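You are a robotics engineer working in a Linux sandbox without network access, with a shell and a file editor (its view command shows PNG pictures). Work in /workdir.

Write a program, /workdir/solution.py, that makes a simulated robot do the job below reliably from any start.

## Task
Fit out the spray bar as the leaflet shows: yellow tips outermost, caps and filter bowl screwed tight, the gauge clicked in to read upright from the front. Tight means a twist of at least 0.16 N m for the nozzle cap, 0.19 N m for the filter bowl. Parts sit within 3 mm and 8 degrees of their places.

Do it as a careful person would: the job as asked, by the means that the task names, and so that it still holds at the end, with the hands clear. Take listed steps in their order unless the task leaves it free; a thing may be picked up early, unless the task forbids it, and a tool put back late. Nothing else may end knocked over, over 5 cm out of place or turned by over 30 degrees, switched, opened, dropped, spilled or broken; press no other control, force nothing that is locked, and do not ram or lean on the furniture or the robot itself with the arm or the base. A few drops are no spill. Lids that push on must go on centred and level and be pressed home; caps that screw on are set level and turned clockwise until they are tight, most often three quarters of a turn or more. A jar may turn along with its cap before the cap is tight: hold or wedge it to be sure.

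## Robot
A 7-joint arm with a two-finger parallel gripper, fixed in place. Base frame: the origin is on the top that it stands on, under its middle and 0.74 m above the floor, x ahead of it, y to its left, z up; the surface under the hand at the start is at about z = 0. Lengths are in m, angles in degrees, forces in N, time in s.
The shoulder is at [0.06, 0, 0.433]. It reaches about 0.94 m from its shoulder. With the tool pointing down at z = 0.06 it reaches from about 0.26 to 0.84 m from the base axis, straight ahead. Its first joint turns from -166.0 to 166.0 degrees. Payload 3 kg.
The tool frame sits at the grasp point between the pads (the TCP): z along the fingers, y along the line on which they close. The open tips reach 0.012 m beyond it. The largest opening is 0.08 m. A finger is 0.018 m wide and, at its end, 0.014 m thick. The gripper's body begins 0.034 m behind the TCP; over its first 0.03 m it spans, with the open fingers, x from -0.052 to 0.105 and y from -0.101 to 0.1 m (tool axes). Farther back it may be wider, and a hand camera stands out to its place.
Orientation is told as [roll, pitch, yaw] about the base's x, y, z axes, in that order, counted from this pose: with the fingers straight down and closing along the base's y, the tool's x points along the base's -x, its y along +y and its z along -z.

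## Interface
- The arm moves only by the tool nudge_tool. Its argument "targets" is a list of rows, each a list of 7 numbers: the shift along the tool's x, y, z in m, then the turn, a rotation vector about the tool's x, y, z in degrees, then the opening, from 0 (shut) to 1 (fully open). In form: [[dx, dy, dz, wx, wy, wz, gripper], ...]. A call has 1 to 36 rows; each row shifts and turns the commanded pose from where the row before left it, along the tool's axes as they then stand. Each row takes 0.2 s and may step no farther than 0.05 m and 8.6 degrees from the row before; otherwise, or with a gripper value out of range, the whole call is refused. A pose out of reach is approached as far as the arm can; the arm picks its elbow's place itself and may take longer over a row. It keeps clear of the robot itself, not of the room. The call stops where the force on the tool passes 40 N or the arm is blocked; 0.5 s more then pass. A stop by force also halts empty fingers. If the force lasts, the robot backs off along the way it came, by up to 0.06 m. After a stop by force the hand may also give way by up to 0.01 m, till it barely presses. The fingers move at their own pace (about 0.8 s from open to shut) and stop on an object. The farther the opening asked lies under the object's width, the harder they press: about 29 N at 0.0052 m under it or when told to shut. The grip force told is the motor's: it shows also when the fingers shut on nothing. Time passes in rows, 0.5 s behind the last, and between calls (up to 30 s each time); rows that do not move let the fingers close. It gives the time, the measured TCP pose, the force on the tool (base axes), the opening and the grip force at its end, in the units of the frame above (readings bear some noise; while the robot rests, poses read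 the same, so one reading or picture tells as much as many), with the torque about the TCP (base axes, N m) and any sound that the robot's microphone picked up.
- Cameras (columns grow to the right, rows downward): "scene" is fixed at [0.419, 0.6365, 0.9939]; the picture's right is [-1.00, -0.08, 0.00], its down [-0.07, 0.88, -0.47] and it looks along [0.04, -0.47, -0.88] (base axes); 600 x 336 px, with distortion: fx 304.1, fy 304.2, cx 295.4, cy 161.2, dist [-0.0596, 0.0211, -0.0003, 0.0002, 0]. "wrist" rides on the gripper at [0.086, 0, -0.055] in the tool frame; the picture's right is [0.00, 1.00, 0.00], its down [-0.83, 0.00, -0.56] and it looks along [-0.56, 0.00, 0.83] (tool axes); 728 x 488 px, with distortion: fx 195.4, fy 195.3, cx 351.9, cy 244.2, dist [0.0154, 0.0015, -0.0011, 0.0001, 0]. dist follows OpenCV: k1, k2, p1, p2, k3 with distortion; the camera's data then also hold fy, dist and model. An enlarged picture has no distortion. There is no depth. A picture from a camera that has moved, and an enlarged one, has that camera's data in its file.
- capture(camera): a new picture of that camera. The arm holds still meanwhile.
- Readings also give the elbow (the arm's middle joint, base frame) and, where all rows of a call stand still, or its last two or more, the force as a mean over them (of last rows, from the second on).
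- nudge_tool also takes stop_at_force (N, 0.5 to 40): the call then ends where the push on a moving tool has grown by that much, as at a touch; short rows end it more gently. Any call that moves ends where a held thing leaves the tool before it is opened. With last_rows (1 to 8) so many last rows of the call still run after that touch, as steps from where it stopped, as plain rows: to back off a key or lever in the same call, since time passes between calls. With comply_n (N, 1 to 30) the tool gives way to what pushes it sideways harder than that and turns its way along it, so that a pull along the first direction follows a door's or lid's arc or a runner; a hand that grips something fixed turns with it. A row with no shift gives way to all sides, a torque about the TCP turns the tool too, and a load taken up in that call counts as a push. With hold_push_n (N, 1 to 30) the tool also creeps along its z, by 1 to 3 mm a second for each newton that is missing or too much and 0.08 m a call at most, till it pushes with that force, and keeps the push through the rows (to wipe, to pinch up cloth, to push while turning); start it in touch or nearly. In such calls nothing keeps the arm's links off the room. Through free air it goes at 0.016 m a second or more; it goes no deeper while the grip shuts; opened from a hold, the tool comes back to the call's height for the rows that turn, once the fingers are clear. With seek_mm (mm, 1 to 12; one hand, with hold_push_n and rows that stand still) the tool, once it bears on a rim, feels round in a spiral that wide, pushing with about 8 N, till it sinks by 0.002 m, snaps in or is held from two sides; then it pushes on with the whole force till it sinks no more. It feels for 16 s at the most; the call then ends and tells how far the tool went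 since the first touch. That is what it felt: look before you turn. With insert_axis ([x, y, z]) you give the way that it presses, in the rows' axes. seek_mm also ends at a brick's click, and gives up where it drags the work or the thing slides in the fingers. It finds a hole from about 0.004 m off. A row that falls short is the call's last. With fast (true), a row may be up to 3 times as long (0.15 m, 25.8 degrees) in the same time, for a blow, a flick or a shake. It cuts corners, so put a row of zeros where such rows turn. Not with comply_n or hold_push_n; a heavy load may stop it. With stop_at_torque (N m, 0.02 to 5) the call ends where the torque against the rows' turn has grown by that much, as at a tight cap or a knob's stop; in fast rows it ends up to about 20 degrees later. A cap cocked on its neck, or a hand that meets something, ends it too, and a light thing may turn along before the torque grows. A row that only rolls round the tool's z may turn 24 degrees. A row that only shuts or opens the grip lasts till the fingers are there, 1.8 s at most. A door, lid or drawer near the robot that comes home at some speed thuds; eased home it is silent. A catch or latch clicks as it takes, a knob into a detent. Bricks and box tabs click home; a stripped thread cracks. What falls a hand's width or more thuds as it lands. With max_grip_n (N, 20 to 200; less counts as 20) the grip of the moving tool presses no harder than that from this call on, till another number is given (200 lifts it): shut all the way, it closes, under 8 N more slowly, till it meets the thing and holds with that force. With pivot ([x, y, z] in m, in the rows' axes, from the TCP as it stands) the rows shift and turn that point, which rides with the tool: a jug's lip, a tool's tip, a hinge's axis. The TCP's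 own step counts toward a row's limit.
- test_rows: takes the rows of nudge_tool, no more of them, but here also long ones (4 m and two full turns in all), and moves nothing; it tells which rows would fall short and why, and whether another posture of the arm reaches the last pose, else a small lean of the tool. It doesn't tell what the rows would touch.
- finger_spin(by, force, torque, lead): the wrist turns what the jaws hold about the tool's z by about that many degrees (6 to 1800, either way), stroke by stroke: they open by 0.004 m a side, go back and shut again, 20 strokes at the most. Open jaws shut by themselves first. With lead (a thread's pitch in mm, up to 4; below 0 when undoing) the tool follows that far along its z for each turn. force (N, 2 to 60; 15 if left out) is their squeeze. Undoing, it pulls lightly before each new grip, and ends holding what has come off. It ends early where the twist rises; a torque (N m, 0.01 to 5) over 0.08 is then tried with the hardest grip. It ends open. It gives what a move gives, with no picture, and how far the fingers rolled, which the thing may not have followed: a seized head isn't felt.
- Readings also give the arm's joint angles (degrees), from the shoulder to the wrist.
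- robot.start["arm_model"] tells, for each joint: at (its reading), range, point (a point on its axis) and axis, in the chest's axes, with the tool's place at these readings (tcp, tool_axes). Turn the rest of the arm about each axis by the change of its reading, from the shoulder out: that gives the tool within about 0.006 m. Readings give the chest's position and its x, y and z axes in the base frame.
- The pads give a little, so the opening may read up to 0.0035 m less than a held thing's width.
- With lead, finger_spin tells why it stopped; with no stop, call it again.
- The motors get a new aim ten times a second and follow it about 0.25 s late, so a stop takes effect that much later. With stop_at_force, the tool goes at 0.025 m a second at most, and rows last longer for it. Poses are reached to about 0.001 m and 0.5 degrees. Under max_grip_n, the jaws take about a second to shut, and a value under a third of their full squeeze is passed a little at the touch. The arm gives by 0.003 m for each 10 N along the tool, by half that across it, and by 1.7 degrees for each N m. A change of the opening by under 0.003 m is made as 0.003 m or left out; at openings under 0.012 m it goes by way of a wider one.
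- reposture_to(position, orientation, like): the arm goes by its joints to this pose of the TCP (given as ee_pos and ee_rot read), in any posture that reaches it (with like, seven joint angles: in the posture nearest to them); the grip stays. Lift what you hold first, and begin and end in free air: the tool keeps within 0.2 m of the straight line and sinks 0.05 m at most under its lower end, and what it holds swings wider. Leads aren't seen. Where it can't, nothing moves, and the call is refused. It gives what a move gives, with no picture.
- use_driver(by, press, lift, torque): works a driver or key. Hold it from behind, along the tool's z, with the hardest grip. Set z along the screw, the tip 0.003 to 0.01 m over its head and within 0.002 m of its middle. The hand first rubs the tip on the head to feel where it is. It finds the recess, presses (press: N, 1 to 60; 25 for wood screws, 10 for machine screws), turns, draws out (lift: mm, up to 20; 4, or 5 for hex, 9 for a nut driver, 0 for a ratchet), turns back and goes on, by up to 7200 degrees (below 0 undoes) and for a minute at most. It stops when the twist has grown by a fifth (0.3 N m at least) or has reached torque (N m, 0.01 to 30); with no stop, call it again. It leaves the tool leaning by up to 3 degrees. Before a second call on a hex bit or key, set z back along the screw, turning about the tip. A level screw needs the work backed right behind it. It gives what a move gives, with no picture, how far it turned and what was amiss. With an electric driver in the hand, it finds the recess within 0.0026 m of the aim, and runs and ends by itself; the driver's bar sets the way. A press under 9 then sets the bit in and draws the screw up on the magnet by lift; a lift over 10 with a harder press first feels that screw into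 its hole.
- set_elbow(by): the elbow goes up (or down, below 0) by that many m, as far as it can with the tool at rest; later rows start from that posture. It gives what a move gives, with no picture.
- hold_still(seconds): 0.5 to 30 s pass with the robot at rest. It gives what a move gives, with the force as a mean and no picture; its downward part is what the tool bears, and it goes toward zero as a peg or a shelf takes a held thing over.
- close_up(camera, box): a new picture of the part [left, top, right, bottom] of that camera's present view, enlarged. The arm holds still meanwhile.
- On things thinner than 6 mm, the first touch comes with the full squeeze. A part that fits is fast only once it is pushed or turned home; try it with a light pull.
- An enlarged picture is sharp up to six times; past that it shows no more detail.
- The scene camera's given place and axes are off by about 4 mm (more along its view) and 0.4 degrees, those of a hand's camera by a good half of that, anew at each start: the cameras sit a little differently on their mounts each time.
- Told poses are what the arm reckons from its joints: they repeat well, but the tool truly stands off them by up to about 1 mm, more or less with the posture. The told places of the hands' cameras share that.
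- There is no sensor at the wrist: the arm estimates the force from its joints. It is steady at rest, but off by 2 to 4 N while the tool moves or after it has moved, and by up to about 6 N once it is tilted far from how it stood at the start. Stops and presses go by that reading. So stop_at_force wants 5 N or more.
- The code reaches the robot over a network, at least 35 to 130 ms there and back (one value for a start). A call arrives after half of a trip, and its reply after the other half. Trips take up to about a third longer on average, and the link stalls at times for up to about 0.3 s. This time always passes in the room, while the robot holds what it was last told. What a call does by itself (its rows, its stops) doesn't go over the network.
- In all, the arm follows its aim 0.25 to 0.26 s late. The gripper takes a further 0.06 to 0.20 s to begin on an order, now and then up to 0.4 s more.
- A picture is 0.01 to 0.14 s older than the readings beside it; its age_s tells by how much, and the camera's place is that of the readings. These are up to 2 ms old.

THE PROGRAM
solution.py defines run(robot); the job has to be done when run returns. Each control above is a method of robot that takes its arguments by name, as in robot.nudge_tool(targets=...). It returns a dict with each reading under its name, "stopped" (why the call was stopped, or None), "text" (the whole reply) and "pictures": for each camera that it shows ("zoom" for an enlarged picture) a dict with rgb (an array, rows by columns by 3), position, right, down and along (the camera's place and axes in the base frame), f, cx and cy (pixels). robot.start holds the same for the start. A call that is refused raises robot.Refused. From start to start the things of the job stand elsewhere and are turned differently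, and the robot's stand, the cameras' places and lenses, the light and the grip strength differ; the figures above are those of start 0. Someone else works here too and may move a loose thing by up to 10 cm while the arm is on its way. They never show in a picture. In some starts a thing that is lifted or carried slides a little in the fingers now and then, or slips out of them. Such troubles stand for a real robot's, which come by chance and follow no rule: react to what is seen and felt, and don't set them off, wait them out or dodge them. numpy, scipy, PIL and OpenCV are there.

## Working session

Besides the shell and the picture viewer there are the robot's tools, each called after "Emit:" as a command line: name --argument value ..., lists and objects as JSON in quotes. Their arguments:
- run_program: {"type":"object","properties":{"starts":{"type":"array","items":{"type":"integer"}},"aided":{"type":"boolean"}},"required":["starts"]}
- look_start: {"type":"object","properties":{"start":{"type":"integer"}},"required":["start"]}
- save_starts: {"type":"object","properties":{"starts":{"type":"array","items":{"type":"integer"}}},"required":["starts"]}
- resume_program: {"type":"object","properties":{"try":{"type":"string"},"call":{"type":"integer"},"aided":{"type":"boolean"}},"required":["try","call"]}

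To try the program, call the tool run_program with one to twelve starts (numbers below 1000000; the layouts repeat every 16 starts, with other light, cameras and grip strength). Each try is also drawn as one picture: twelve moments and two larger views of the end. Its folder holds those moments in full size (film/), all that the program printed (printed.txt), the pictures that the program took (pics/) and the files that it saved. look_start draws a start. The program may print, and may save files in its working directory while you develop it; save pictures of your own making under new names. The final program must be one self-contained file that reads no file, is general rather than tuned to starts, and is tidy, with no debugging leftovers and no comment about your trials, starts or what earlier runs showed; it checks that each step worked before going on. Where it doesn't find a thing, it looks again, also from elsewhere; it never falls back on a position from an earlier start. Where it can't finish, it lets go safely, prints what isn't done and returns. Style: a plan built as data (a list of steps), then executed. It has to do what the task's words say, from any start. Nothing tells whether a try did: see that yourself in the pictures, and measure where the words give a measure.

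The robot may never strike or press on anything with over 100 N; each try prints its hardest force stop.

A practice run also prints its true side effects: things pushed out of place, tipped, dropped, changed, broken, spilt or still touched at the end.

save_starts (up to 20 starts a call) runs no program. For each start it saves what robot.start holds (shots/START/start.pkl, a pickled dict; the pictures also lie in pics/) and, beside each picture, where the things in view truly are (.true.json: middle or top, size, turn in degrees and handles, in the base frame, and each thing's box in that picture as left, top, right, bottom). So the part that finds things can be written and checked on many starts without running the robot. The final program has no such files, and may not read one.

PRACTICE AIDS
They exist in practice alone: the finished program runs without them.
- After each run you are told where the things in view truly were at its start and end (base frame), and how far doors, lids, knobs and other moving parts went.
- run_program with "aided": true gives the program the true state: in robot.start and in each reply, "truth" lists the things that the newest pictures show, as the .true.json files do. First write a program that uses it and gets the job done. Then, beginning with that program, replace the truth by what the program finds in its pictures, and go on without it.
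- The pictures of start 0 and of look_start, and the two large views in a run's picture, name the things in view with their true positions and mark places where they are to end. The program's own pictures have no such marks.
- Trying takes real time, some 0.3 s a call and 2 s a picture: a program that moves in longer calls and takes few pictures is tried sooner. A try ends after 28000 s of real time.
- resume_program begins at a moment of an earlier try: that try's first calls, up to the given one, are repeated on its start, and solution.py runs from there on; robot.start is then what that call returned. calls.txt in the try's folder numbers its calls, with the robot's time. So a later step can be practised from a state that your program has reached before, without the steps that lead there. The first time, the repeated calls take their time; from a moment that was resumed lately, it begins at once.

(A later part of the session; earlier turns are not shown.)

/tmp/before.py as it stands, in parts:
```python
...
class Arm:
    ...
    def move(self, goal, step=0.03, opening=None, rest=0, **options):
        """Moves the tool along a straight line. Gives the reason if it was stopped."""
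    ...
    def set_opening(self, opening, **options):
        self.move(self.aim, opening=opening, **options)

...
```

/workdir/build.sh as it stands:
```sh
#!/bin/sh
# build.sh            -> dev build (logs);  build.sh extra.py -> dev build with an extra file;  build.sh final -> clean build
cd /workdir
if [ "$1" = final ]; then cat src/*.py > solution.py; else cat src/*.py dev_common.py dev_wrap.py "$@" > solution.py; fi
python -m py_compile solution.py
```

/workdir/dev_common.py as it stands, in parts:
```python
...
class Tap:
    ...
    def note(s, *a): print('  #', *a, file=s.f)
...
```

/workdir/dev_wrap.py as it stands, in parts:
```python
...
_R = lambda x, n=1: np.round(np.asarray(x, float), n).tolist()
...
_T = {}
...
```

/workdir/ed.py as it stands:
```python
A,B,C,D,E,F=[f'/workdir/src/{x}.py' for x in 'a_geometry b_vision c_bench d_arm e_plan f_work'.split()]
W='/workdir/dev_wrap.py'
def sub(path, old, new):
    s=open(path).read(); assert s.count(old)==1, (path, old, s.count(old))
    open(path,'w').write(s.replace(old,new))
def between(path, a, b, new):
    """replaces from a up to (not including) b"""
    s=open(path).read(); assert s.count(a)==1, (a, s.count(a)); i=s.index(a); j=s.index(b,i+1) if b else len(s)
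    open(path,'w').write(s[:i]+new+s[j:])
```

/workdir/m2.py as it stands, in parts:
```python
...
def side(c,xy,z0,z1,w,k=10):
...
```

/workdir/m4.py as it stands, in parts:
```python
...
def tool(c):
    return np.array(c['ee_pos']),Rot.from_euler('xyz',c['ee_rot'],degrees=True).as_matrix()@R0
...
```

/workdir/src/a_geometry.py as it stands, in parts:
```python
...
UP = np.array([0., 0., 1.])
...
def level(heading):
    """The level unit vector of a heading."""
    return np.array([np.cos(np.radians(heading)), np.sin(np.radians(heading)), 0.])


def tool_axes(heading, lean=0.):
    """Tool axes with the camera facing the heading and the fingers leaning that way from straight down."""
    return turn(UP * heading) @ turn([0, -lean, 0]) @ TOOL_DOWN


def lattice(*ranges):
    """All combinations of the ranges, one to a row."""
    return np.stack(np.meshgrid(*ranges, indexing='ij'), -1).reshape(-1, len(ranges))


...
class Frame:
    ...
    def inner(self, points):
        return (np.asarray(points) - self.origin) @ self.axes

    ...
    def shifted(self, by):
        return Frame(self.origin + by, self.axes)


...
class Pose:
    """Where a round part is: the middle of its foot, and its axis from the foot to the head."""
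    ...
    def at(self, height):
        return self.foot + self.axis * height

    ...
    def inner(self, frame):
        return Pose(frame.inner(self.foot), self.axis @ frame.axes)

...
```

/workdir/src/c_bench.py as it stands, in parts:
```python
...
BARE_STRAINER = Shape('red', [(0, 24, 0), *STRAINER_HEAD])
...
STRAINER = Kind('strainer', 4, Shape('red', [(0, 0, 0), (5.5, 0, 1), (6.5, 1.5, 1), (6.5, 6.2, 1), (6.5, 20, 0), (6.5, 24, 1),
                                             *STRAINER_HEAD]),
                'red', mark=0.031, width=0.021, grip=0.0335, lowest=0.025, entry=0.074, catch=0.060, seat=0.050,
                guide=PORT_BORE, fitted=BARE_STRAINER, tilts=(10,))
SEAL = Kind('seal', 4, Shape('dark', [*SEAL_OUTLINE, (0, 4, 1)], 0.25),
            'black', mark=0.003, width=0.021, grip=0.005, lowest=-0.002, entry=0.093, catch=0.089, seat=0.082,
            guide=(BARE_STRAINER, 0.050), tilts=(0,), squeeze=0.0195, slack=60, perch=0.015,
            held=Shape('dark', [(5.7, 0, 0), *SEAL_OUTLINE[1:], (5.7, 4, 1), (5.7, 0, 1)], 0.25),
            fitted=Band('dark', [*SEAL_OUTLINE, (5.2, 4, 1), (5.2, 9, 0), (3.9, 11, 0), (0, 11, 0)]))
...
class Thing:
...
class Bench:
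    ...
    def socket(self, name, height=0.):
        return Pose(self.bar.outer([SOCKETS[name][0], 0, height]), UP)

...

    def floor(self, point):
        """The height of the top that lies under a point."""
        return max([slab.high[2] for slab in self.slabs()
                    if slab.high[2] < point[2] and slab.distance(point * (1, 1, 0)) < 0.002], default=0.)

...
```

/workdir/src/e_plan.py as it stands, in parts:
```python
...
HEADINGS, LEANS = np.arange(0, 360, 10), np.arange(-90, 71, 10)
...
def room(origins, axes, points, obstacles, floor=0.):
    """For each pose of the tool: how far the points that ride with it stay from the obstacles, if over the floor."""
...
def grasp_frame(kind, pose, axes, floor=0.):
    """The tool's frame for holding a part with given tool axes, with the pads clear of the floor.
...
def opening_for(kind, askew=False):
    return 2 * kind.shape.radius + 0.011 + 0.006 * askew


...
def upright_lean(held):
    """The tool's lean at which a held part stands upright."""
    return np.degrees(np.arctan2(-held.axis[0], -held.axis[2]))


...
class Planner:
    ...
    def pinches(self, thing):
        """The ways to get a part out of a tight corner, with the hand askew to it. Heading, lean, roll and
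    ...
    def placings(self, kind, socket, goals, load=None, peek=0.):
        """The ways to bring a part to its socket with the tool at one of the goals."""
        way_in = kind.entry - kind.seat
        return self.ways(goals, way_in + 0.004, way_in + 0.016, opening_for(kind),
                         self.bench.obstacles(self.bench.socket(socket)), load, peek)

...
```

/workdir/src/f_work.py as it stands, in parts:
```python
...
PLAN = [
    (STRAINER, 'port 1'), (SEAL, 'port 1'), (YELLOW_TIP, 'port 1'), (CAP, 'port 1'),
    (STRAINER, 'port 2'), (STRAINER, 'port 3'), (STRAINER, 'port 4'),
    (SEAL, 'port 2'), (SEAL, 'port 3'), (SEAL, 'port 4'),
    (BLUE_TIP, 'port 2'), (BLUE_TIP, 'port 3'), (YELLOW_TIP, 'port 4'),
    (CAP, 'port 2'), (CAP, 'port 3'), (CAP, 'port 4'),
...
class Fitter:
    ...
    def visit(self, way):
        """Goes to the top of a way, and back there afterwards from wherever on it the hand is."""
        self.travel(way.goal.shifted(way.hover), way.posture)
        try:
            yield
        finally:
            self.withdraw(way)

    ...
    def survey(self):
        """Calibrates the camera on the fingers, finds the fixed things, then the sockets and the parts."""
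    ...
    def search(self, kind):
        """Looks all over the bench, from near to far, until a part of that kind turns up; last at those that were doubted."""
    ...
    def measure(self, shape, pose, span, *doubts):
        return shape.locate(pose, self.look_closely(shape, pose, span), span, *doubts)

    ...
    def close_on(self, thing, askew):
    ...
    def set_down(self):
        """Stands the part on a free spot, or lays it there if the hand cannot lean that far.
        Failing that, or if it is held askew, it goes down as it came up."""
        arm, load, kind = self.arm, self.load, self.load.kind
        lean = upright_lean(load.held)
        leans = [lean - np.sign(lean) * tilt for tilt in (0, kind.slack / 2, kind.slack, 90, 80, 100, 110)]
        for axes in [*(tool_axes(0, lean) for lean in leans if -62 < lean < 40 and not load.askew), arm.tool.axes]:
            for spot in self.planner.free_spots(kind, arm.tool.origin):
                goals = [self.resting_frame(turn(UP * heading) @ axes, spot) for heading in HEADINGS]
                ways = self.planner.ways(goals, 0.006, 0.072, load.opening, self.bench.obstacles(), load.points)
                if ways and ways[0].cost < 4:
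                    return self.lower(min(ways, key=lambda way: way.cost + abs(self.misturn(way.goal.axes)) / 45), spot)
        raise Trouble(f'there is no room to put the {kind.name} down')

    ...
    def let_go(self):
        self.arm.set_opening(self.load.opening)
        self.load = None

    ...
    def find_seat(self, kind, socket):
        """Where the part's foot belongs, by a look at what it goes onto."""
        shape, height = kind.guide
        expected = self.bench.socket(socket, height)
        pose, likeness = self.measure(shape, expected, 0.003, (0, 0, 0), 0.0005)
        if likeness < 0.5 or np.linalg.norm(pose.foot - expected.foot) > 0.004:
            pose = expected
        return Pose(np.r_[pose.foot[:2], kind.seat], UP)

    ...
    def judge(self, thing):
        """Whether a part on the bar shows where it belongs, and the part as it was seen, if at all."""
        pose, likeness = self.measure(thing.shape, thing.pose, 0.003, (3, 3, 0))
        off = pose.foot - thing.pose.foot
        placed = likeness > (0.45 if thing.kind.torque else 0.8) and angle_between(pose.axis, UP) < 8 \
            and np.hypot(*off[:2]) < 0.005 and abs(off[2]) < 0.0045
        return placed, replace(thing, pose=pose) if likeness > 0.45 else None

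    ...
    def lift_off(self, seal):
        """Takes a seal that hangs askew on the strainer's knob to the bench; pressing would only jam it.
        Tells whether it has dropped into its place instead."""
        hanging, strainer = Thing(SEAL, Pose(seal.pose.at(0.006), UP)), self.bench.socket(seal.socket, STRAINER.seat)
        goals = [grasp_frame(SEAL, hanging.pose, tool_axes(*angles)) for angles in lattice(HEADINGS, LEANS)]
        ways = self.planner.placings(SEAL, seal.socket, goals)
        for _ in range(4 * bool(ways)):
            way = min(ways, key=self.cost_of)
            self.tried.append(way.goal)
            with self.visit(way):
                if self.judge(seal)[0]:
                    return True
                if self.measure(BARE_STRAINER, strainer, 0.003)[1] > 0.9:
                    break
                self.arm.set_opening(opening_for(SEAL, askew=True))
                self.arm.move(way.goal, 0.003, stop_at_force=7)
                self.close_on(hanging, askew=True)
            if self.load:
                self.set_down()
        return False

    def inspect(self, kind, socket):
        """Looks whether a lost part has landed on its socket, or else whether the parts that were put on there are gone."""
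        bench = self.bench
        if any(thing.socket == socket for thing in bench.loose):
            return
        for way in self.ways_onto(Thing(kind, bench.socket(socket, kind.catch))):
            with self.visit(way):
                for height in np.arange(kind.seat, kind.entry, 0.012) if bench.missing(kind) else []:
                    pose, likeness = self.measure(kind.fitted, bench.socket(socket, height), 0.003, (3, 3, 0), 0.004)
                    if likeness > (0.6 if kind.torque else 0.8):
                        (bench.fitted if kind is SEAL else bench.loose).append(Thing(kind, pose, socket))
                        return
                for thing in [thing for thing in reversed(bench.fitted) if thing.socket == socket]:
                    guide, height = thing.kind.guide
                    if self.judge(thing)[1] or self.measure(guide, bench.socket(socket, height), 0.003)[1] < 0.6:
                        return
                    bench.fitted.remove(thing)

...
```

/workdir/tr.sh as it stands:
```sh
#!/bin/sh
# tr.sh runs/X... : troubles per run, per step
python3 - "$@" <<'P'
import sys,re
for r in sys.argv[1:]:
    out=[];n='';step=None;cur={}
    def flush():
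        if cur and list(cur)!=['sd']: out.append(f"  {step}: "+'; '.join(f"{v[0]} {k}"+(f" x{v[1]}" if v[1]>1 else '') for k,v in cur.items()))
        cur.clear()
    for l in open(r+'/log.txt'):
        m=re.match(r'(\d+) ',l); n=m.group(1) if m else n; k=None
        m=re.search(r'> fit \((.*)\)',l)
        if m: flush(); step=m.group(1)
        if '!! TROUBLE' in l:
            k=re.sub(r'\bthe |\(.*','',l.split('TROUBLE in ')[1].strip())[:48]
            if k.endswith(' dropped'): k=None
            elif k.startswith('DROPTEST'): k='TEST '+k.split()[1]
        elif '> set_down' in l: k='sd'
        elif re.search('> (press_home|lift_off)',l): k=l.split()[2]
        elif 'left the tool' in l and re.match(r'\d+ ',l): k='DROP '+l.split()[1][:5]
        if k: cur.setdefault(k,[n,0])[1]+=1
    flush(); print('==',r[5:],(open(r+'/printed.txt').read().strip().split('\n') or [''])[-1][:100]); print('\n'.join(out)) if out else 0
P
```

```bash
cd /workdir
python - <<'EOF'
import re,glob,numpy as np
# grip force while a seal is held vs. missed
v=[]
for f in sorted(glob.glob('runs/0[345]*/log.txt')):
    for l in open(f):
        m=re.search(r"'targets': '1 rows sum \[0.0, 0.0, 0.0, 0.0, 0.0, 0.0\] g 19.5'} -> .* gap ([\d.]+) ([\d.]+)",l)
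        if m: v.append((float(m.group(2)),float(m.group(1)),f[5:-8],l.split()[0]))
v.sort(); print(len(v)); print(v[:40]); print(np.percentile([x[0] for x in v],[5,10,50,90]))
EOF
```

```text
723
[(0.0, 0.0191, '038_start11', '517'), (0.0, 0.0192, '044_start116', '172'), (0.0, 0.0192, '044_start116', '195'), (0.0, 0.0194, '044_start113', '175'), (0.0, 0.0195, '035_start7', '1759'), (0.0, 0.0195, '041_start0', '1614'), (0.0, 0.0195, '041_start0', '1688'), (0.0, 0.0195, '041_start0', '2196'), (0.0, 0.0195, '041_start0', '2198'), (0.0, 0.0195, '041_start0', '2327'), (0.0, 0.0195, '041_start7', '1148'), (0.0, 0.0195, '044_start116', '434'), (0.0, 0.0196, '038_start11', '601'), (0.0, 0.0196, '041_start11', '1526'), (0.0, 0.0197, '035_start5', '416'), (0.0, 0.0197, '038_start5', '611'), (0.0, 0.0197, '041_start5', '1133'), (0.0, 0.0197, '041_start5', '176'), (0.0, 0.0197, '041_start5', '178'), (0.0, 0.0197, '041_start5', '934'), (0.0, 0.0198, '041_start11', '1405'), (0.0, 0.0198, '041_start11', '754'), (0.0, 0.0198, '044_start113', '398'), (0.0, 0.0199, '038_start5', '426'), (0.0, 0.0199, '041_start7', '1200'), (0.0, 0.02, '037_start11', '1116'), (0.0, 0.02, '038_start11', '515'), (0.0, 0.0201, '040_start5', '38'), (0.0, 0.0291, '040_start5', '26'), (0.1, 0.0191, '037_start11', '707'), (0.1, 0.0192, '035_start8', '675'), (0.1, 0.0194, '044_start114', '368'), (0.1, 0.0195, '041_start7', '1040'), (0.1, 0.0195, '041_start7', '144'), (0.1, 0.0195, '041_start7', '2030'), (0.1, 0.0195, '044_start116', '309'), (0.1, 0.0195, '044_start116', '554'), (0.1, 0.0196, '041_start5', '1898'), (0.1, 0.0196, '044_start114', '171'), (0.1, 0.0196, '044_start114', '267')]
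[0.1  0.92 4.1  6.5 ]
```

```bash
cd /workdir && python - <<'EOF'
from ed import *
sub(F, '''        """Where the part's foot belongs, by a look at what it goes onto."""
        shape, height = kind.guide
        expected = self.bench.socket(socket, height)
        pose, likeness = self.measure(shape, expected, 0.003, (0, 0, 0), 0.0005)
        if likeness < 0.5 or np.linalg.norm(pose.foot - expected.foot) > 0.004:
''', '''        """Where the part's foot belongs, by a look at what it goes onto. A very clear look overrules the survey."""
        shape, height = kind.guide
        expected = self.bench.socket(socket, height)
        pose, likeness = self.measure(shape, expected, 0.003, (0, 0, 0), 0.0005)
        off = pose.foot - expected.foot
        if likeness > 0.95 and 0.002 < np.hypot(*off[:2]) < 0.007:
            self.bench.shift_bar(off * (1, 1, 0))
        elif likeness < 0.5 or np.linalg.norm(off) > 0.004:
''')
sub(C, '''    def floor(self, point):
''', '''    def shift_bar(self, by):
        self.bar = self.bar.shifted(by)
        for thing in self.fitted:
            thing.pose = Pose(thing.pose.foot + by, thing.pose.axis)

    def floor(self, point):
''')
sub(F, '''        Failing that, or if it is held askew, it goes down as it came up."""
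        arm, load, kind = self.arm, self.load, self.load.kind
        lean = upright_lean(load.held)
        leans = [lean - np.sign(lean) * tilt for tilt in (0, kind.slack / 2, kind.slack, 90, 80, 100, 110)]
        for axes in [*(tool_axes(0, lean) for lean in leans if -62 < lean < 40 and not load.askew), arm.tool.axes]:
''', '''        Failing that, or if it is held askew, it goes down as it came up; at last with the hand more upright."""
        arm, load, kind = self.arm, self.load, self.load.kind
        lean, lean_now = upright_lean(load.held), upright_lean(Pose(np.zeros(3), UP).inner(arm.tool))
        leans = [lean - np.sign(lean) * tilt for tilt in (0, kind.slack / 2, kind.slack, 90, 80, 100, 110)]
        square = [tool_axes(0, lean) for lean in leans if -62 < lean < 40 and not load.askew]
        for axes in [*square, arm.tool.axes, tool_axes(0, lean_now / 2), tool_axes(0)]:
''')
between(F, '''        """Takes a seal that hangs askew on the strainer's knob''', '''    def inspect(self''', '''        """Takes a seal that hangs askew on the strainer's knob to the bench; pressing would only jam it. The pads
        catch it only where it is widest, so they try from side after side. Tells whether it has dropped into place instead."""
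        hanging, strainer = Thing(SEAL, Pose(seal.pose.at(0.006), UP)), self.bench.socket(seal.socket, STRAINER.seat)
        goals = [grasp_frame(SEAL, hanging.pose, tool_axes(*angles)) for angles in lattice(HEADINGS, LEANS)]
        ways, sides = self.planner.placings(SEAL, seal.socket, goals), []
        for _ in range(7 * bool(ways)):
            way = min(ways, key=lambda way: way.cost + 3 * sum(abs(way.goal.axes[:, 1] @ side) > 0.8 for side in sides))
            sides.append(way.goal.axes[:, 1])
            with self.visit(way):
                if self.judge(seal)[0]:
                    return True
                if self.measure(BARE_STRAINER, strainer, 0.003)[1] > 0.9:
                    break
                self.arm.set_opening(opening_for(SEAL, askew=True))
                self.arm.move(way.goal, 0.003, stop_at_force=7)
                self.close_on(hanging, askew=True)
                if self.arm.reply['gripper_force'] < 0.5:
                    self.let_go()
            if self.load:
                self.set_down()
        return False

''')
EOF
cat x_drop.py; cat > x_hang.py <<'EOF'

PLAN[:] = [(k, f'port {p}') for p in (1, 2, 3, 4) for k in (STRAINER, SEAL)]
_fs = Fitter.find_seat; _seen = Counter(); _rng = np.random.default_rng(int(_time.time() * 1e3) % 2**31)
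def _fs2(self, kind, socket):
    p = _fs(self, kind, socket); _seen[kind, socket] += 1
    if kind is SEAL and _seen[kind, socket] <= 2:
        d = level(_rng.uniform(0, 360)) * _rng.uniform(.0022, .0036); _T['tap'].note('OFFSET', _R(d * 1e3))
        return Pose(p.foot + d, p.axis)
    return p
Fitter.find_seat = _fs2
EOF
./build.sh x_hang.py
```

```text
# dev: every part of DROPS is dropped once, and has to be used afterwards
DROPS = KINDS
_S = dict(todo=None, hidden=[], step=None, rng=None)
_fit0, _travel0, _at0 = Fitter.fit, Fitter.travel, Bench.at_hand
def _fitx(self, kind, socket):
    if _S['rng'] is None: _S['rng'] = np.random.default_rng(int(abs(self.bench.tint[0]) * 1e7) % 100000)
    if _S['step'] != (kind, socket):
        _S.update(step=(kind, socket), hidden=[], todo=_S['rng'].choice(['lift', 'carry', 'carry']) if kind in DROPS else None)
    try: return _fit0(self, kind, socket)
    except Trouble as t:
        print('FAILED', kind.name, socket, t); _T['tap'].note('!! TROUBLE in FAILED', kind.name, t)
        self.retire()
        PLAN[:] = [s for s in PLAN if s[1] != socket or s not in self.pending()]
def _drop(f, where):
    arm = f.arm; _S['todo'] = None
    _S['hidden'] = [t.pose.foot for t in f.bench.loose if t.kind is f.load.kind]
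    _T['tap'].note('!! TROUBLE in DROPTEST', where, f.load.kind.name, _R(arm.tool.origin * 1e3))
    keep = arm.opening
    arm.set_opening(min(.08, f.load.kind.width + .008)); arm.lost_hold = True; arm.set_opening(keep)
    raise Trouble('dropped')
def _travelx(f, goal, posture):
    arm, rng = f.arm, _S['rng']
    if f.load and _S['todo'] == 'lift':
        with suppress(Trouble): arm.reach(Frame(arm.aim.origin + UP * .01, turn(rng.normal(0, 6, 3)) @ arm.aim.axes))
        _drop(f, 'lift')
    if f.load and _S['todo'] == 'carry':
        route = np.vstack([arm.posture, f.planner.route(posture, f.load.points, [])])
        x = rng.uniform(.05, .95) * (len(route) - 1); k = int(x)
        part = np.vstack([route[1:k + 1], route[k] + (route[k + 1] - route[k]) * (x - k)])
        for fr, q in zip(arm.model.frames(part), part): arm.swing(fr, q)
        with suppress(Trouble): arm.reach(Frame(arm.aim.origin + UP * .01, turn(rng.normal(0, 6, 3)) @ arm.aim.axes))
        _drop(f, 'carry')
    _travel0(f, goal, posture)
def _atx(b, kind):
    return [t for t in _at0(b, kind) if all(np.linalg.norm(t.pose.foot - h) > .006 for h in _S['hidden'])]
Fitter.fit, Fitter.travel, Bench.at_hand = _fitx, _travelx, _atx
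```

Emit:
run_program --starts '[248,251,252,253,254,255,257,258]' --aided true

```text
start 248: the program ran to its end; ended at 2045 s after 1328 calls; force stops 0; side effects: none; picture: runs/059_start248/film.png
truly, at the start (base frame, m): nozzle strainer middle [0.634, 0.177, 0.022], turned 95.0 degrees; nozzle seal middle [0.758, 0.427, 0.017], turned -135.0 degrees; yellow spray tip middle [0.413, -0.088, 0.011], turned -103.0 degrees; nozzle strainer middle [0.599, 0.124, 0.022], turned 38.0 degrees; nozzle seal middle [0.726, 0.395, 0.017], turned -135.0 degrees; blue spray tip middle [0.168, -0.051, 0.011], turned -155.0 degrees; nozzle strainer middle [0.461, 0.418, 0.022], turned 85.0 degrees; nozzle seal middle [0.694, 0.363, 0.017], turned -135.0 degrees; blue spray tip middle [0.307, -0.035, 0.011], turned -101.0 degrees; nozzle strainer middle [0.865, 0.172, 0.022], turned -86.0 degrees; nozzle seal middle [0.662, 0.331, 0.017], turned -135.0 degrees; yellow spray tip middle [0.216, -0.192, 0.011], turned -142.0 degrees; filter element middle [0.399, 0.132, 0.028], turned 81.0 degrees; nozzle cap middle [0.239, 0.002, 0.014], turned -121.0 degrees; nozzle cap middle [0.265, -0.113, 0.014], turned 129.0 degrees; nozzle cap middle [0.362, -0.155, 0.014], turned 17.0 degrees
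truly, at the end (base frame, m): nozzle strainer middle [0.493, 0.14, 0.072], turned 147.0 degrees; nozzle seal middle [0.493, 0.14, 0.084], turned 165.0 degrees; yellow spray tip middle [0.413, -0.088, 0.011], turned -103.0 degrees; nozzle strainer middle [0.539, 0.186, 0.072], turned 128.0 degrees; nozzle seal middle [0.461, 0.176, 0.004], turned -127.0 degrees; blue spray tip middle [0.168, -0.051, 0.011], turned -155.0 degrees; nozzle strainer middle [0.447, 0.094, 0.072], turned 45.0 degrees; nozzle seal middle [0.539, 0.186, 0.084], turned -174.0 degrees; blue spray tip middle [0.307, -0.035, 0.011], turned -101.0 degrees; nozzle strainer middle [0.865, 0.172, 0.022], turned -86.0 degrees; nozzle seal middle [0.147, 0.06, 0.01], turned -175.0 degrees; yellow spray tip middle [0.216, -0.192, 0.011], turned -142.0 degrees; filter element middle [0.48, 0.321, 0.028], turned 2.0 degrees; nozzle cap middle [0.239, 0.002, 0.014], turned -121.0 degrees; nozzle cap middle [0.265, -0.113, 0.014], turned 129.0 degrees; nozzle cap middle [0.362, -0.155, 0.014], turned 17.0 degrees
Stopped because the way to the seal is not free. Not done: seal on port 3, strainer on port 4, seal on port 4.

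start 251: the program ran to its end; ended at 1159 s after 959 calls; force stops 0; side effects: none; picture: runs/059_start251/film.png
truly, at the start (base frame, m): nozzle strainer middle [0.756, 0.093, 0.022], turned -15.0 degrees; nozzle seal middle [0.722, 0.321, 0.017], turned -135.0 degrees; nozzle strainer middle [0.85, 0.275, 0.022], turned 82.0 degrees; nozzle seal middle [0.69, 0.289, 0.017], turned -135.0 degrees; blue spray tip middle [0.236, -0.312, 0.011], turned -126.0 degrees; nozzle seal middle [0.659, 0.257, 0.017], turned -135.0 degrees; blue spray tip middle [0.242, -0.078, 0.011], turned -117.0 degrees; nozzle strainer middle [0.311, 0.069, 0.022], turned 27.0 degrees; nozzle seal middle [0.627, 0.225, 0.017], turned -135.0 degrees; yellow spray tip middle [0.148, -0.261, 0.011], turned -132.0 degrees; filter element middle [0.499, -0.107, 0.028], turned 117.0 degrees; nozzle cap middle [0.304, -0.176, 0.014], turned -160.0 degrees; nozzle cap middle [0.158, -0.142, 0.014], turned -105.0 degrees; nozzle cap middle [0.275, -0.246, 0.014], turned -132.0 degrees; nozzle cap middle [0.347, -0.328, 0.014], turned -140.0 degrees; filter bowl middle [0.502, 0.24, 0.023], turned 80.0 degrees
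truly, at the end (base frame, m): nozzle strainer middle [0.459, 0.034, 0.072], turned -57.0 degrees; nozzle seal middle [0.367, -0.058, 0.084], turned 86.0 degrees; yellow spray tip middle [0.189, -0.066, 0.011], turned -116.0 degrees; nozzle strainer middle [0.367, -0.058, 0.072], turned -131.0 degrees; nozzle seal middle [0.412, -0.012, 0.084], turned -96.0 degrees; blue spray tip middle [0.236, -0.312, 0.011], turned -126.0 degrees; nozzle strainer middle [0.412, -0.013, 0.072], turned -172.0 degrees; nozzle seal middle [0.458, 0.034, 0.084], turned -107.0 degrees; blue spray tip middle [0.242, -0.078, 0.011], turned -117.0 degrees; nozzle strainer middle [0.505, 0.08, 0.072], turned 25.0 degrees; nozzle seal middle [0.505, 0.08, 0.084], turned -94.0 degrees; yellow spray tip middle [0.148, -0.261, 0.011], turned -132.0 degrees; filter element middle [0.499, -0.107, 0.028], turned 117.0 degrees; nozzle cap middle [0.304, -0.176, 0.014], turned -160.0 degrees; nozzle cap middle [0.158, -0.142, 0.014], turned -105.0 degrees; nozzle cap middle [0.275, -0.246, 0.014], turned -132.0 degrees

start 252: the program ran to its end; ended at 2513 s after 1846 calls; force stops 0; side effects: none; picture: runs/059_start252/film.png
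truly, at the start (base frame, m): nozzle strainer middle [0.623, 0.408, 0.022], turned -72.0 degrees; nozzle seal middle [0.687, 0.286, 0.017], turned -135.0 degrees; yellow spray tip middle [0.144, -0.162, 0.011], turned -147.0 degrees; nozzle strainer middle [0.685, 0.0, 0.022], turned 96.0 degrees; nozzle seal middle [0.655, 0.254, 0.017], turned -135.0 degrees; nozzle strainer middle [0.776, 0.056, 0.022], turned -20.0 degrees; nozzle seal middle [0.623, 0.222, 0.017], turned -135.0 degrees; blue spray tip middle [0.17, -0.198, 0.011], turned -157.0 degrees; nozzle strainer middle [0.676, 0.097, 0.022], turned 13.0 degrees; nozzle seal middle [0.591, 0.19, 0.017], turned -135.0 degrees; filter element middle [0.364, 0.136, 0.028], turned 27.0 degrees; nozzle cap middle [0.316, -0.215, 0.014], turned -153.0 degrees; nozzle cap middle [0.225, -0.25, 0.014], turned -74.0 degrees; nozzle cap middle [0.261, -0.3, 0.014], turned -25.0 degrees; nozzle cap middle [0.331, -0.371, 0.014], turned -133.0 degrees; filter bowl middle [0.284, 0.085, 0.023], turned -115.0 degrees
truly, at the end (base frame, m): nozzle strainer middle [0.331, -0.093, 0.072], turned -132.0 degrees; nozzle seal middle [0.376, -0.048, 0.084], turned -153.0 degrees; yellow spray tip middle [0.144, -0.162, 0.011], turned -147.0 degrees; nozzle strainer middle [0.422, -0.001, 0.072], turned 60.0 degrees; nozzle seal middle [0.422, -0.001, 0.084], turned -107.0 degrees; blue spray tip middle [0.062, -0.235, 0.011], turned -144.0 degrees; nozzle strainer middle [0.377, -0.048, 0.072], turned -28.0 degrees; nozzle seal middle [0.6, -0.051, 0.006], turned 137.0 degrees; blue spray tip middle [0.17, -0.198, 0.011], turned -157.0 degrees; nozzle strainer middle [0.469, 0.045, 0.072], turned 16.0 degrees; nozzle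 seal middle [0.469, 0.045, 0.084], turned -169.0 degrees; filter element middle [0.364, 0.136, 0.028], turned 27.0 degrees; nozzle cap middle [0.316, -0.215, 0.014], turned -153.0 degrees; nozzle cap middle [0.225, -0.25, 0.014], turned -74.0 degrees; nozzle cap middle [0.261, -0.3, 0.014], turned -25.0 degrees; nozzle cap middle [0.331, -0.371, 0.014], turned -133.0 degrees
Stopped because the hand has no way to the seal. Not done: seal on port 4.

start 253: the program ran to its end; ended at 981 s after 797 calls; force stops 0; side effects: none; picture: runs/059_start253/film.png
truly, at the start (base frame, m): nozzle strainer middle [0.875, -0.194, 0.022], turned 116.0 degrees; nozzle seal middle [0.787, -0.284, 0.017], turned 180.0 degrees; yellow spray tip middle [0.18, -0.366, 0.011], turned -157.0 degrees; nozzle strainer middle [0.555, -0.156, 0.022], turned 177.0 degrees; nozzle seal middle [0.742, -0.284, 0.017], turned 180.0 degrees; blue spray tip middle [0.079, -0.195, 0.011], turned 174.0 degrees; nozzle strainer middle [0.539, -0.429, 0.022], turned -90.0 degrees; nozzle seal middle [0.697, -0.284, 0.017], turned 180.0 degrees; blue spray tip middle [0.132, -0.247, 0.011], turned -5.0 degrees; nozzle strainer middle [0.406, -0.413, 0.022], turned -102.0 degrees; nozzle seal middle [0.652, -0.284, 0.017], turned 180.0 degrees; yellow spray tip middle [0.028, -0.26, 0.011], turned -159.0 degrees; filter element middle [0.367, -0.154, 0.028], turned -13.0 degrees; nozzle cap middle [0.065, -0.319, 0.014], turned -180.0 degrees; nozzle cap middle [0.01, -0.338, 0.014], turned 166.0 degrees; nozzle cap middle [0.07, -0.407, 0.014], turned -176.0 degrees
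truly, at the end (base frame, m): nozzle strainer middle [0.268, -0.301, 0.072], turned -106.0 degrees; nozzle seal middle [0.398, -0.301, 0.084], turned -146.0 degrees; yellow spray tip middle [0.18, -0.366, 0.011], turned -157.0 degrees; nozzle strainer middle [0.333, -0.3, 0.072], turned 148.0 degrees; nozzle seal middle [0.463, -0.3, 0.084], turned 120.0 degrees; blue spray tip middle [0.079, -0.195, 0.011], turned 174.0 degrees; nozzle strainer middle [0.398, -0.301, 0.072], turned -75.0 degrees; nozzle seal middle [0.268, -0.301, 0.084], turned 165.0 degrees; blue spray tip middle [0.132, -0.247, 0.011], turned -5.0 degrees; nozzle strainer middle [0.463, -0.3, 0.072], turned -128.0 degrees; nozzle seal middle [0.332, -0.297, 0.091], turned -26.0 degrees; yellow spray tip middle [0.028, -0.26, 0.011], turned -159.0 degrees; filter element middle [0.367, -0.154, 0.028], turned -13.0 degrees; nozzle cap middle [0.065, -0.319, 0.014], turned -180.0 degrees; nozzle cap middle [0.01, -0.338, 0.014], turned 166.0 degrees; nozzle cap middle [0.07, -0.407, 0.014], turned -176.0 degrees

start 254: the program ran to its end; ended at 1024 s after 833 calls; force stops 0; side effects: none; picture: runs/059_start254/film.png
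truly, at the start (base frame, m): nozzle strainer middle [0.447, 0.313, 0.022], turned 92.0 degrees; nozzle seal middle [0.758, 0.356, 0.017], turned -135.0 degrees; yellow spray tip middle [0.264, -0.058, 0.011], turned -138.0 degrees; nozzle strainer middle [0.527, 0.312, 0.022], turned -104.0 degrees; nozzle seal middle [0.726, 0.324, 0.017], turned -135.0 degrees; blue spray tip middle [0.162, -0.223, 0.011], turned -170.0 degrees; nozzle strainer middle [0.741, 0.117, 0.022], turned -102.0 degrees; nozzle seal middle [0.694, 0.293, 0.017], turned -135.0 degrees; blue spray tip middle [0.322, -0.026, 0.011], turned -133.0 degrees; nozzle strainer middle [0.581, 0.021, 0.022], turned -49.0 degrees; nozzle seal middle [0.662, 0.261, 0.017], turned -135.0 degrees; yellow spray tip middle [0.222, -0.142, 0.011], turned -111.0 degrees; filter element middle [0.371, 0.032, 0.028], turned 93.0 degrees; nozzle cap middle [0.402, -0.177, 0.014], turned -104.0 degrees; nozzle cap middle [0.235, -0.222, 0.014], turned -157.0 degrees; nozzle cap middle [0.4, -0.275, 0.014], turned -120.0 degrees
truly, at the end (base frame, m): nozzle strainer middle [0.448, 0.024, 0.072], turned 51.0 degrees; nozzle seal middle [0.402, -0.023, 0.084], turned 45.0 degrees; yellow spray tip middle [0.264, -0.058, 0.011], turned -138.0 degrees; nozzle strainer middle [0.493, 0.069, 0.072], turned -126.0 degrees; nozzle seal middle [0.448, 0.024, 0.084], turned -102.0 degrees; blue spray tip middle [0.162, -0.223, 0.011], turned -170.0 degrees; nozzle strainer middle [0.402, -0.023, 0.072], turned -78.0 degrees; nozzle seal middle [0.494, 0.069, 0.084], turned -125.0 degrees; blue spray tip middle [0.322, -0.026, 0.011], turned -133.0 degrees; nozzle strainer middle [0.54, 0.116, 0.072], turned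 -38.0 degrees; nozzle seal middle [0.54, 0.115, 0.084], turned -96.0 degrees; yellow spray tip middle [0.222, -0.142, 0.011], turned -111.0 degrees; filter element middle [0.371, 0.032, 0.028], turned 93.0 degrees; nozzle cap middle [0.402, -0.177, 0.014], turned -104.0 degrees; nozzle cap middle [0.235, -0.222, 0.014], turned -157.0 degrees; nozzle cap middle [0.4, -0.275, 0.014], turned -120.0 degrees

start 255: the program ran to its end; ended at 1057 s after 823 calls; force stops 2, the hardest at 40 N; side effects: none; picture: runs/059_start255/film.png
truly, at the start (base frame, m): nozzle strainer middle [0.447, 0.594, 0.022], turned 25.0 degrees; nozzle seal middle [0.284, 0.687, 0.017], turned -90.0 degrees; yellow spray tip middle [0.327, -0.092, 0.011], turned -114.0 degrees; nozzle strainer middle [0.036, 0.449, 0.022], turned 115.0 degrees; nozzle seal middle [0.284, 0.642, 0.017], turned -90.0 degrees; blue spray tip middle [0.223, -0.198, 0.011], turned -179.0 degrees; nozzle strainer middle [0.261, 0.359, 0.026], turned -113.0 degrees; nozzle seal middle [0.284, 0.597, 0.017], turned -90.0 degrees; blue spray tip middle [0.263, 0.01, 0.011], turned -104.0 degrees; nozzle strainer middle [0.333, 0.208, 0.026], turned 75.0 degrees; nozzle seal middle [0.284, 0.553, 0.017], turned -90.0 degrees; yellow spray tip middle [0.244, -0.04, 0.011], turned -72.0 degrees; filter element middle [0.546, 0.631, 0.028], turned -133.0 degrees; nozzle cap middle [0.329, -0.011, 0.014], turned -98.0 degrees; nozzle cap middle [0.48, -0.083, 0.014], turned -168.0 degrees; nozzle cap middle [0.513, 0.008, 0.014], turned -74.0 degrees
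truly, at the end (base frame, m): nozzle strainer middle [0.3, 0.233, 0.072], turned 2.0 degrees; nozzle seal middle [0.3, 0.167, 0.084], turned -74.0 degrees; yellow spray tip middle [0.327, -0.092, 0.011], turned -114.0 degrees; nozzle strainer middle [0.3, 0.298, 0.072], turned 70.0 degrees; nozzle seal middle [0.301, 0.233, 0.084], turned -39.0 degrees; blue spray tip middle [0.223, -0.198, 0.011], turned -179.0 degrees; nozzle strainer middle [0.3, 0.363, 0.072], turned -70.0 degrees; nozzle seal middle [0.3, 0.298, 0.084], turned -145.0 degrees; blue spray tip middle [0.263, 0.01, 0.011], turned -104.0 degrees; nozzle strainer middle [0.3, 0.167, 0.072], turned 116.0 degrees; nozzle seal middle [0.3, 0.363, 0.084], turned -76.0 degrees; yellow spray tip middle [0.244, -0.04, 0.011], turned -72.0 degrees; filter element middle [0.546, 0.631, 0.028], turned -133.0 degrees; nozzle cap middle [0.329, -0.011, 0.014], turned -98.0 degrees; nozzle cap middle [0.48, -0.083, 0.014], turned -168.0 degrees; nozzle cap middle [0.513, 0.008, 0.014], turned -74.0 degrees

start 257: the program ran to its end; ended at 1205 s after 939 calls; force stops 1, the hardest at 40 N; side effects: none; picture: runs/059_start257/film.png
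truly, at the start (base frame, m): nozzle strainer middle [0.747, -0.488, 0.022], turned -161.0 degrees; nozzle seal middle [0.787, -0.284, 0.017], turned 180.0 degrees; yellow spray tip middle [0.146, -0.166, 0.011], turned -109.0 degrees; nozzle strainer middle [0.733, -0.197, 0.022], turned -104.0 degrees; nozzle seal middle [0.742, -0.284, 0.017], turned 180.0 degrees; blue spray tip middle [-0.067, -0.384, 0.011], turned -167.0 degrees; nozzle strainer middle [0.565, -0.183, 0.022], turned -172.0 degrees; nozzle seal middle [0.697, -0.284, 0.017], turned 180.0 degrees; blue spray tip middle [0.123, -0.223, 0.011], turned -152.0 degrees; nozzle strainer middle [0.321, -0.205, 0.022], turned 72.0 degrees; nozzle seal middle [0.652, -0.284, 0.017], turned 180.0 degrees; yellow spray tip middle [0.093, -0.4, 0.011], turned 179.0 degrees; filter element middle [0.602, -0.348, 0.028], turned -172.0 degrees; nozzle cap middle [0.178, -0.47, 0.014], turned -168.0 degrees; nozzle cap middle [-0.008, -0.317, 0.014], turned 74.0 degrees; nozzle cap middle [0.105, -0.325, 0.014], turned -168.0 degrees
truly, at the end (base frame, m): nozzle strainer middle [0.268, -0.3, 0.072], turned -72.0 degrees; nozzle seal middle [0.463, -0.301, 0.084], turned 97.0 degrees; yellow spray tip middle [0.146, -0.166, 0.011], turned -109.0 degrees; nozzle strainer middle [0.333, -0.3, 0.072], turned -137.0 degrees; nozzle seal middle [0.268, -0.3, 0.084], turned -165.0 degrees; blue spray tip middle [-0.067, -0.384, 0.011], turned -167.0 degrees; nozzle strainer middle [0.463, -0.301, 0.072], turned -169.0 degrees; nozzle seal middle [0.333, -0.301, 0.084], turned 112.0 degrees; blue spray tip middle [0.123, -0.223, 0.011], turned -152.0 degrees; nozzle strainer middle [0.398, -0.3, 0.072],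 turned 92.0 degrees; nozzle seal middle [0.396, -0.297, 0.091], turned 156.0 degrees; yellow spray tip middle [0.093, -0.4, 0.011], turned 179.0 degrees; filter element middle [0.602, -0.348, 0.028], turned -172.0 degrees; nozzle cap middle [0.178, -0.47, 0.014], turned -168.0 degrees; nozzle cap middle [-0.008, -0.317, 0.014], turned 74.0 degrees; nozzle cap middle [0.105, -0.325, 0.014], turned -168.0 degrees

start 258: the program ran to its end; ended at 1328 s after 1004 calls; force stops 0; side effects: none; picture: runs/059_start258/film.png
truly, at the start (base frame, m): nozzle strainer middle [0.431, 0.41, 0.022], turned 102.0 degrees; nozzle seal middle [0.284, 0.687, 0.017], turned -90.0 degrees; nozzle strainer middle [0.391, 0.467, 0.022], turned -6.0 degrees; nozzle seal middle [0.284, 0.642, 0.017], turned -90.0 degrees; nozzle strainer middle [0.202, 0.737, 0.022], turned 171.0 degrees; nozzle seal middle [0.284, 0.597, 0.017], turned -90.0 degrees; blue spray tip middle [0.387, 0.111, 0.011], turned -71.0 degrees; nozzle strainer middle [0.222, 0.278, 0.022], turned 155.0 degrees; nozzle seal middle [0.284, 0.552, 0.017], turned -90.0 degrees; yellow spray tip middle [0.26, -0.07, 0.011], turned -80.0 degrees; filter element middle [0.396, 0.303, 0.028], turned -81.0 degrees; nozzle cap middle [0.461, -0.003, 0.014], turned -86.0 degrees; nozzle cap middle [0.209, -0.103, 0.014], turned -92.0 degrees; nozzle cap middle [0.337, 0.02, 0.014], turned -60.0 degrees; nozzle cap middle [0.345, -0.087, 0.014], turned -72.0 degrees; filter bowl middle [0.193, 0.517, 0.023], turned -121.0 degrees
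truly, at the end (base frame, m): nozzle strainer middle [0.299, 0.298, 0.072], turned 142.0 degrees; nozzle seal middle [0.3, 0.167, 0.084], turned -115.0 degrees; yellow spray tip middle [0.155, 0.063, 0.011], turned -98.0 degrees; nozzle strainer middle [0.3, 0.233, 0.072], turned -7.0 degrees; nozzle seal middle [0.299, 0.234, 0.084], turned -66.0 degrees; nozzle strainer middle [0.3, 0.167, 0.072], turned 125.0 degrees; nozzle seal middle [0.299, 0.298, 0.084], turned -83.0 degrees; blue spray tip middle [0.387, 0.111, 0.011], turned -71.0 degrees; nozzle strainer middle [0.3, 0.362, 0.072], turned -157.0 degrees; nozzle seal middle [0.3, 0.362, 0.084], turned 15.0 degrees; yellow spray tip middle [0.26, -0.07, 0.011], turned -80.0 degrees; filter element middle [0.396, 0.303, 0.028], turned -81.0 degrees; nozzle cap middle [0.461, -0.003, 0.014], turned -86.0 degrees; nozzle cap middle [0.209, -0.103, 0.014], turned -92.0 degrees; nozzle cap middle [0.337, 0.02, 0.014], turned -60.0 degrees; nozzle cap middle [0.345, -0.087, 0.014], turned -72.0 degrees
```

```bash
cd /workdir; ./tr.sh runs/059_* | cut -c1-420; for s in 253 257; do echo "=== $s"; grep -n "> fit\|> lift_off\|> inspect\|> set_down\|OFFSET\|TROUBLE\|locate Sdark.* 82.0\]->\|locate Sdark.* 94.0\]->" runs/059_start$s/log.txt | awk -v p=$([ $s = 253 ] && echo "seal port 3" | tr ' ' '_' || echo seal_port_2) 'BEGIN{gsub("_"," ",p)} /> fit/{f=index($0,p)} f' | cut -c1-190; done
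```

```text
== 059_start248 Stopped because the way to the seal is not free. Not done: seal on port 3, strainer on port 4, seal 
  seal port 1: 206 lift_off x2; 217 sd x2; 233 put seal is not in its place; 292 DROP nudge; 295 lower seal slipped out of fingers
  seal port 2: 412 lift_off x2; 434 sd x3; 449 put seal is not in its place x2; 553 measure_load seal was not seen in fingers; 584 take seal is no longer where it was
  seal port 3: 688 sd x19; 709 take way to seal is not free; 1327 fit way to seal is not free
== 059_start251 
  seal port 1: 163 lift_off x2; 174 sd x2; 189 put seal is not in its place x2
  seal port 2: 371 lift_off x2; 382 sd x2; 397 put seal is not in its place x2; 432 DROP nudge
  seal port 3: 578 lift_off x2; 589 sd x2; 604 put seal is not in its place x2
  seal port 4: 786 lift_off x2; 798 sd x3; 813 put seal is not in its place x2
== 059_start252 Stopped because the hand has no way to the seal. Not done: seal on port 4.
  seal port 1: 159 lift_off x2; 170 sd x2; 186 put seal is not in its place x2; 292 DROP nudge
  seal port 2: 369 lift_off x2; 380 sd; 396 put seal is not in its place x2
  seal port 4: 622 sd x10; 1068 choose hand has no way to seal x8; 1162 search no seal was found
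== 059_start253 
  seal port 1: 175 DROP nudge x2; 184 lift_off x3; 189 put seal is not in its place x3; 298 put arm fell short; 327 sd
  seal port 2: 466 lift_off x2; 477 sd x2; 492 put seal is not in its place x2
  seal port 4: 738 sd; 754 take seal is no longer where it was
== 059_start254 
  seal port 1: 182 lift_off x2; 193 sd x2; 208 put seal is not in its place x2
  seal port 2: 389 lift_off x2; 400 sd x3; 415 put seal is not in its place x2; 441 measure_load seal was not seen in fingers
  seal port 3: 627 lift_off x2; 638 sd x2; 653 put seal is not in its place x2
== 059_start255 
  seal port 2: 269 lift_off x2; 280 sd x3; 295 put seal is not in its place x2; 317 take seal is no longer where it was
  seal port 3: 546 lift_off x2; 557 sd x2; 572 put seal is not in its place x2
  seal port 4: 752 lift_off; 764 sd; 779 put seal is not in its place
== 059_start257 
  seal port 1: 185 lift_off x2; 207 sd x2; 222 put seal is not in its place x2; 300 DROP nudge; 355 take fingers missed seal
  seal port 2: 449 DROP nudge; 452 take seal did not come with hand; 497 lift_off
  seal port 3: 569 lift_off x2; 580 sd x2; 595 put seal is not in its place x2
  seal port 4: 802 lift_off x2; 813 sd x2; 828 put seal is not in its place x2
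== 059_start258 
  seal port 1: 180 lift_off x2; 224 sd x2; 240 put seal is not in its place x2; 264 take fingers missed seal
  seal port 2: 446 lift_off x2; 457 sd x2; 472 put seal is not in its place x2; 496 take fingers missed seal
  seal port 3: 680 lift_off; 691 sd; 706 put seal is not in its place
  seal port 4: 793 DROP nudge; 796 take seal did not come with hand; 841 lift_off x2; 847 put seal is not in its place x2; 875 sd x2
=== 253
755:  # > fit (seal port 3)
783:  # OFFSET [-0.9, 2.8, 0.0]
794:  # locate SdarkP[332.2, -296.8, 82.0]->(P[333.3, -298.0, 86.1]ax[-0.017, 0.065, 0.998] 0.933) TRUE seal d[-1.2, 0.6, -0.6] tilt 134 yaw -26.0
=== 257
488:  # > fit (seal port 2)
509:  # !! TROUBLE in take the seal did not come with the hand
517:  # > inspect (seal port 2)
551:  # OFFSET [-2.1, 2.6, 0.0]
561:  # locate SdarkP[395.8, -297.6, 82.0]->(P[395.1, -297.6, 81.5]ax[-0.012, -0.01, 1.0] 0) TRUE seal d[0.9, 0.7, 4.0] tilt 47 yaw 156.0
564:  # locate SdarkP[395.8, -297.6, 82.0]->(P[394.0, -296.6, 81.3]ax[-0.007, -0.023, 1.0] 0) TRUE seal d[2.0, -0.3, 4.2] tilt 47 yaw 156.0
565:  # > lift_off (sealP[395.8, -297.6, 82.0])
568:  # locate SdarkP[395.8, -297.6, 82.0]->(P[398.2, -300.0, 81.6]ax[0.008, -0.053, 0.999] 0.867) TRUE seal d[-2.2, 3.3, 3.9] tilt 47 yaw 156.0
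```

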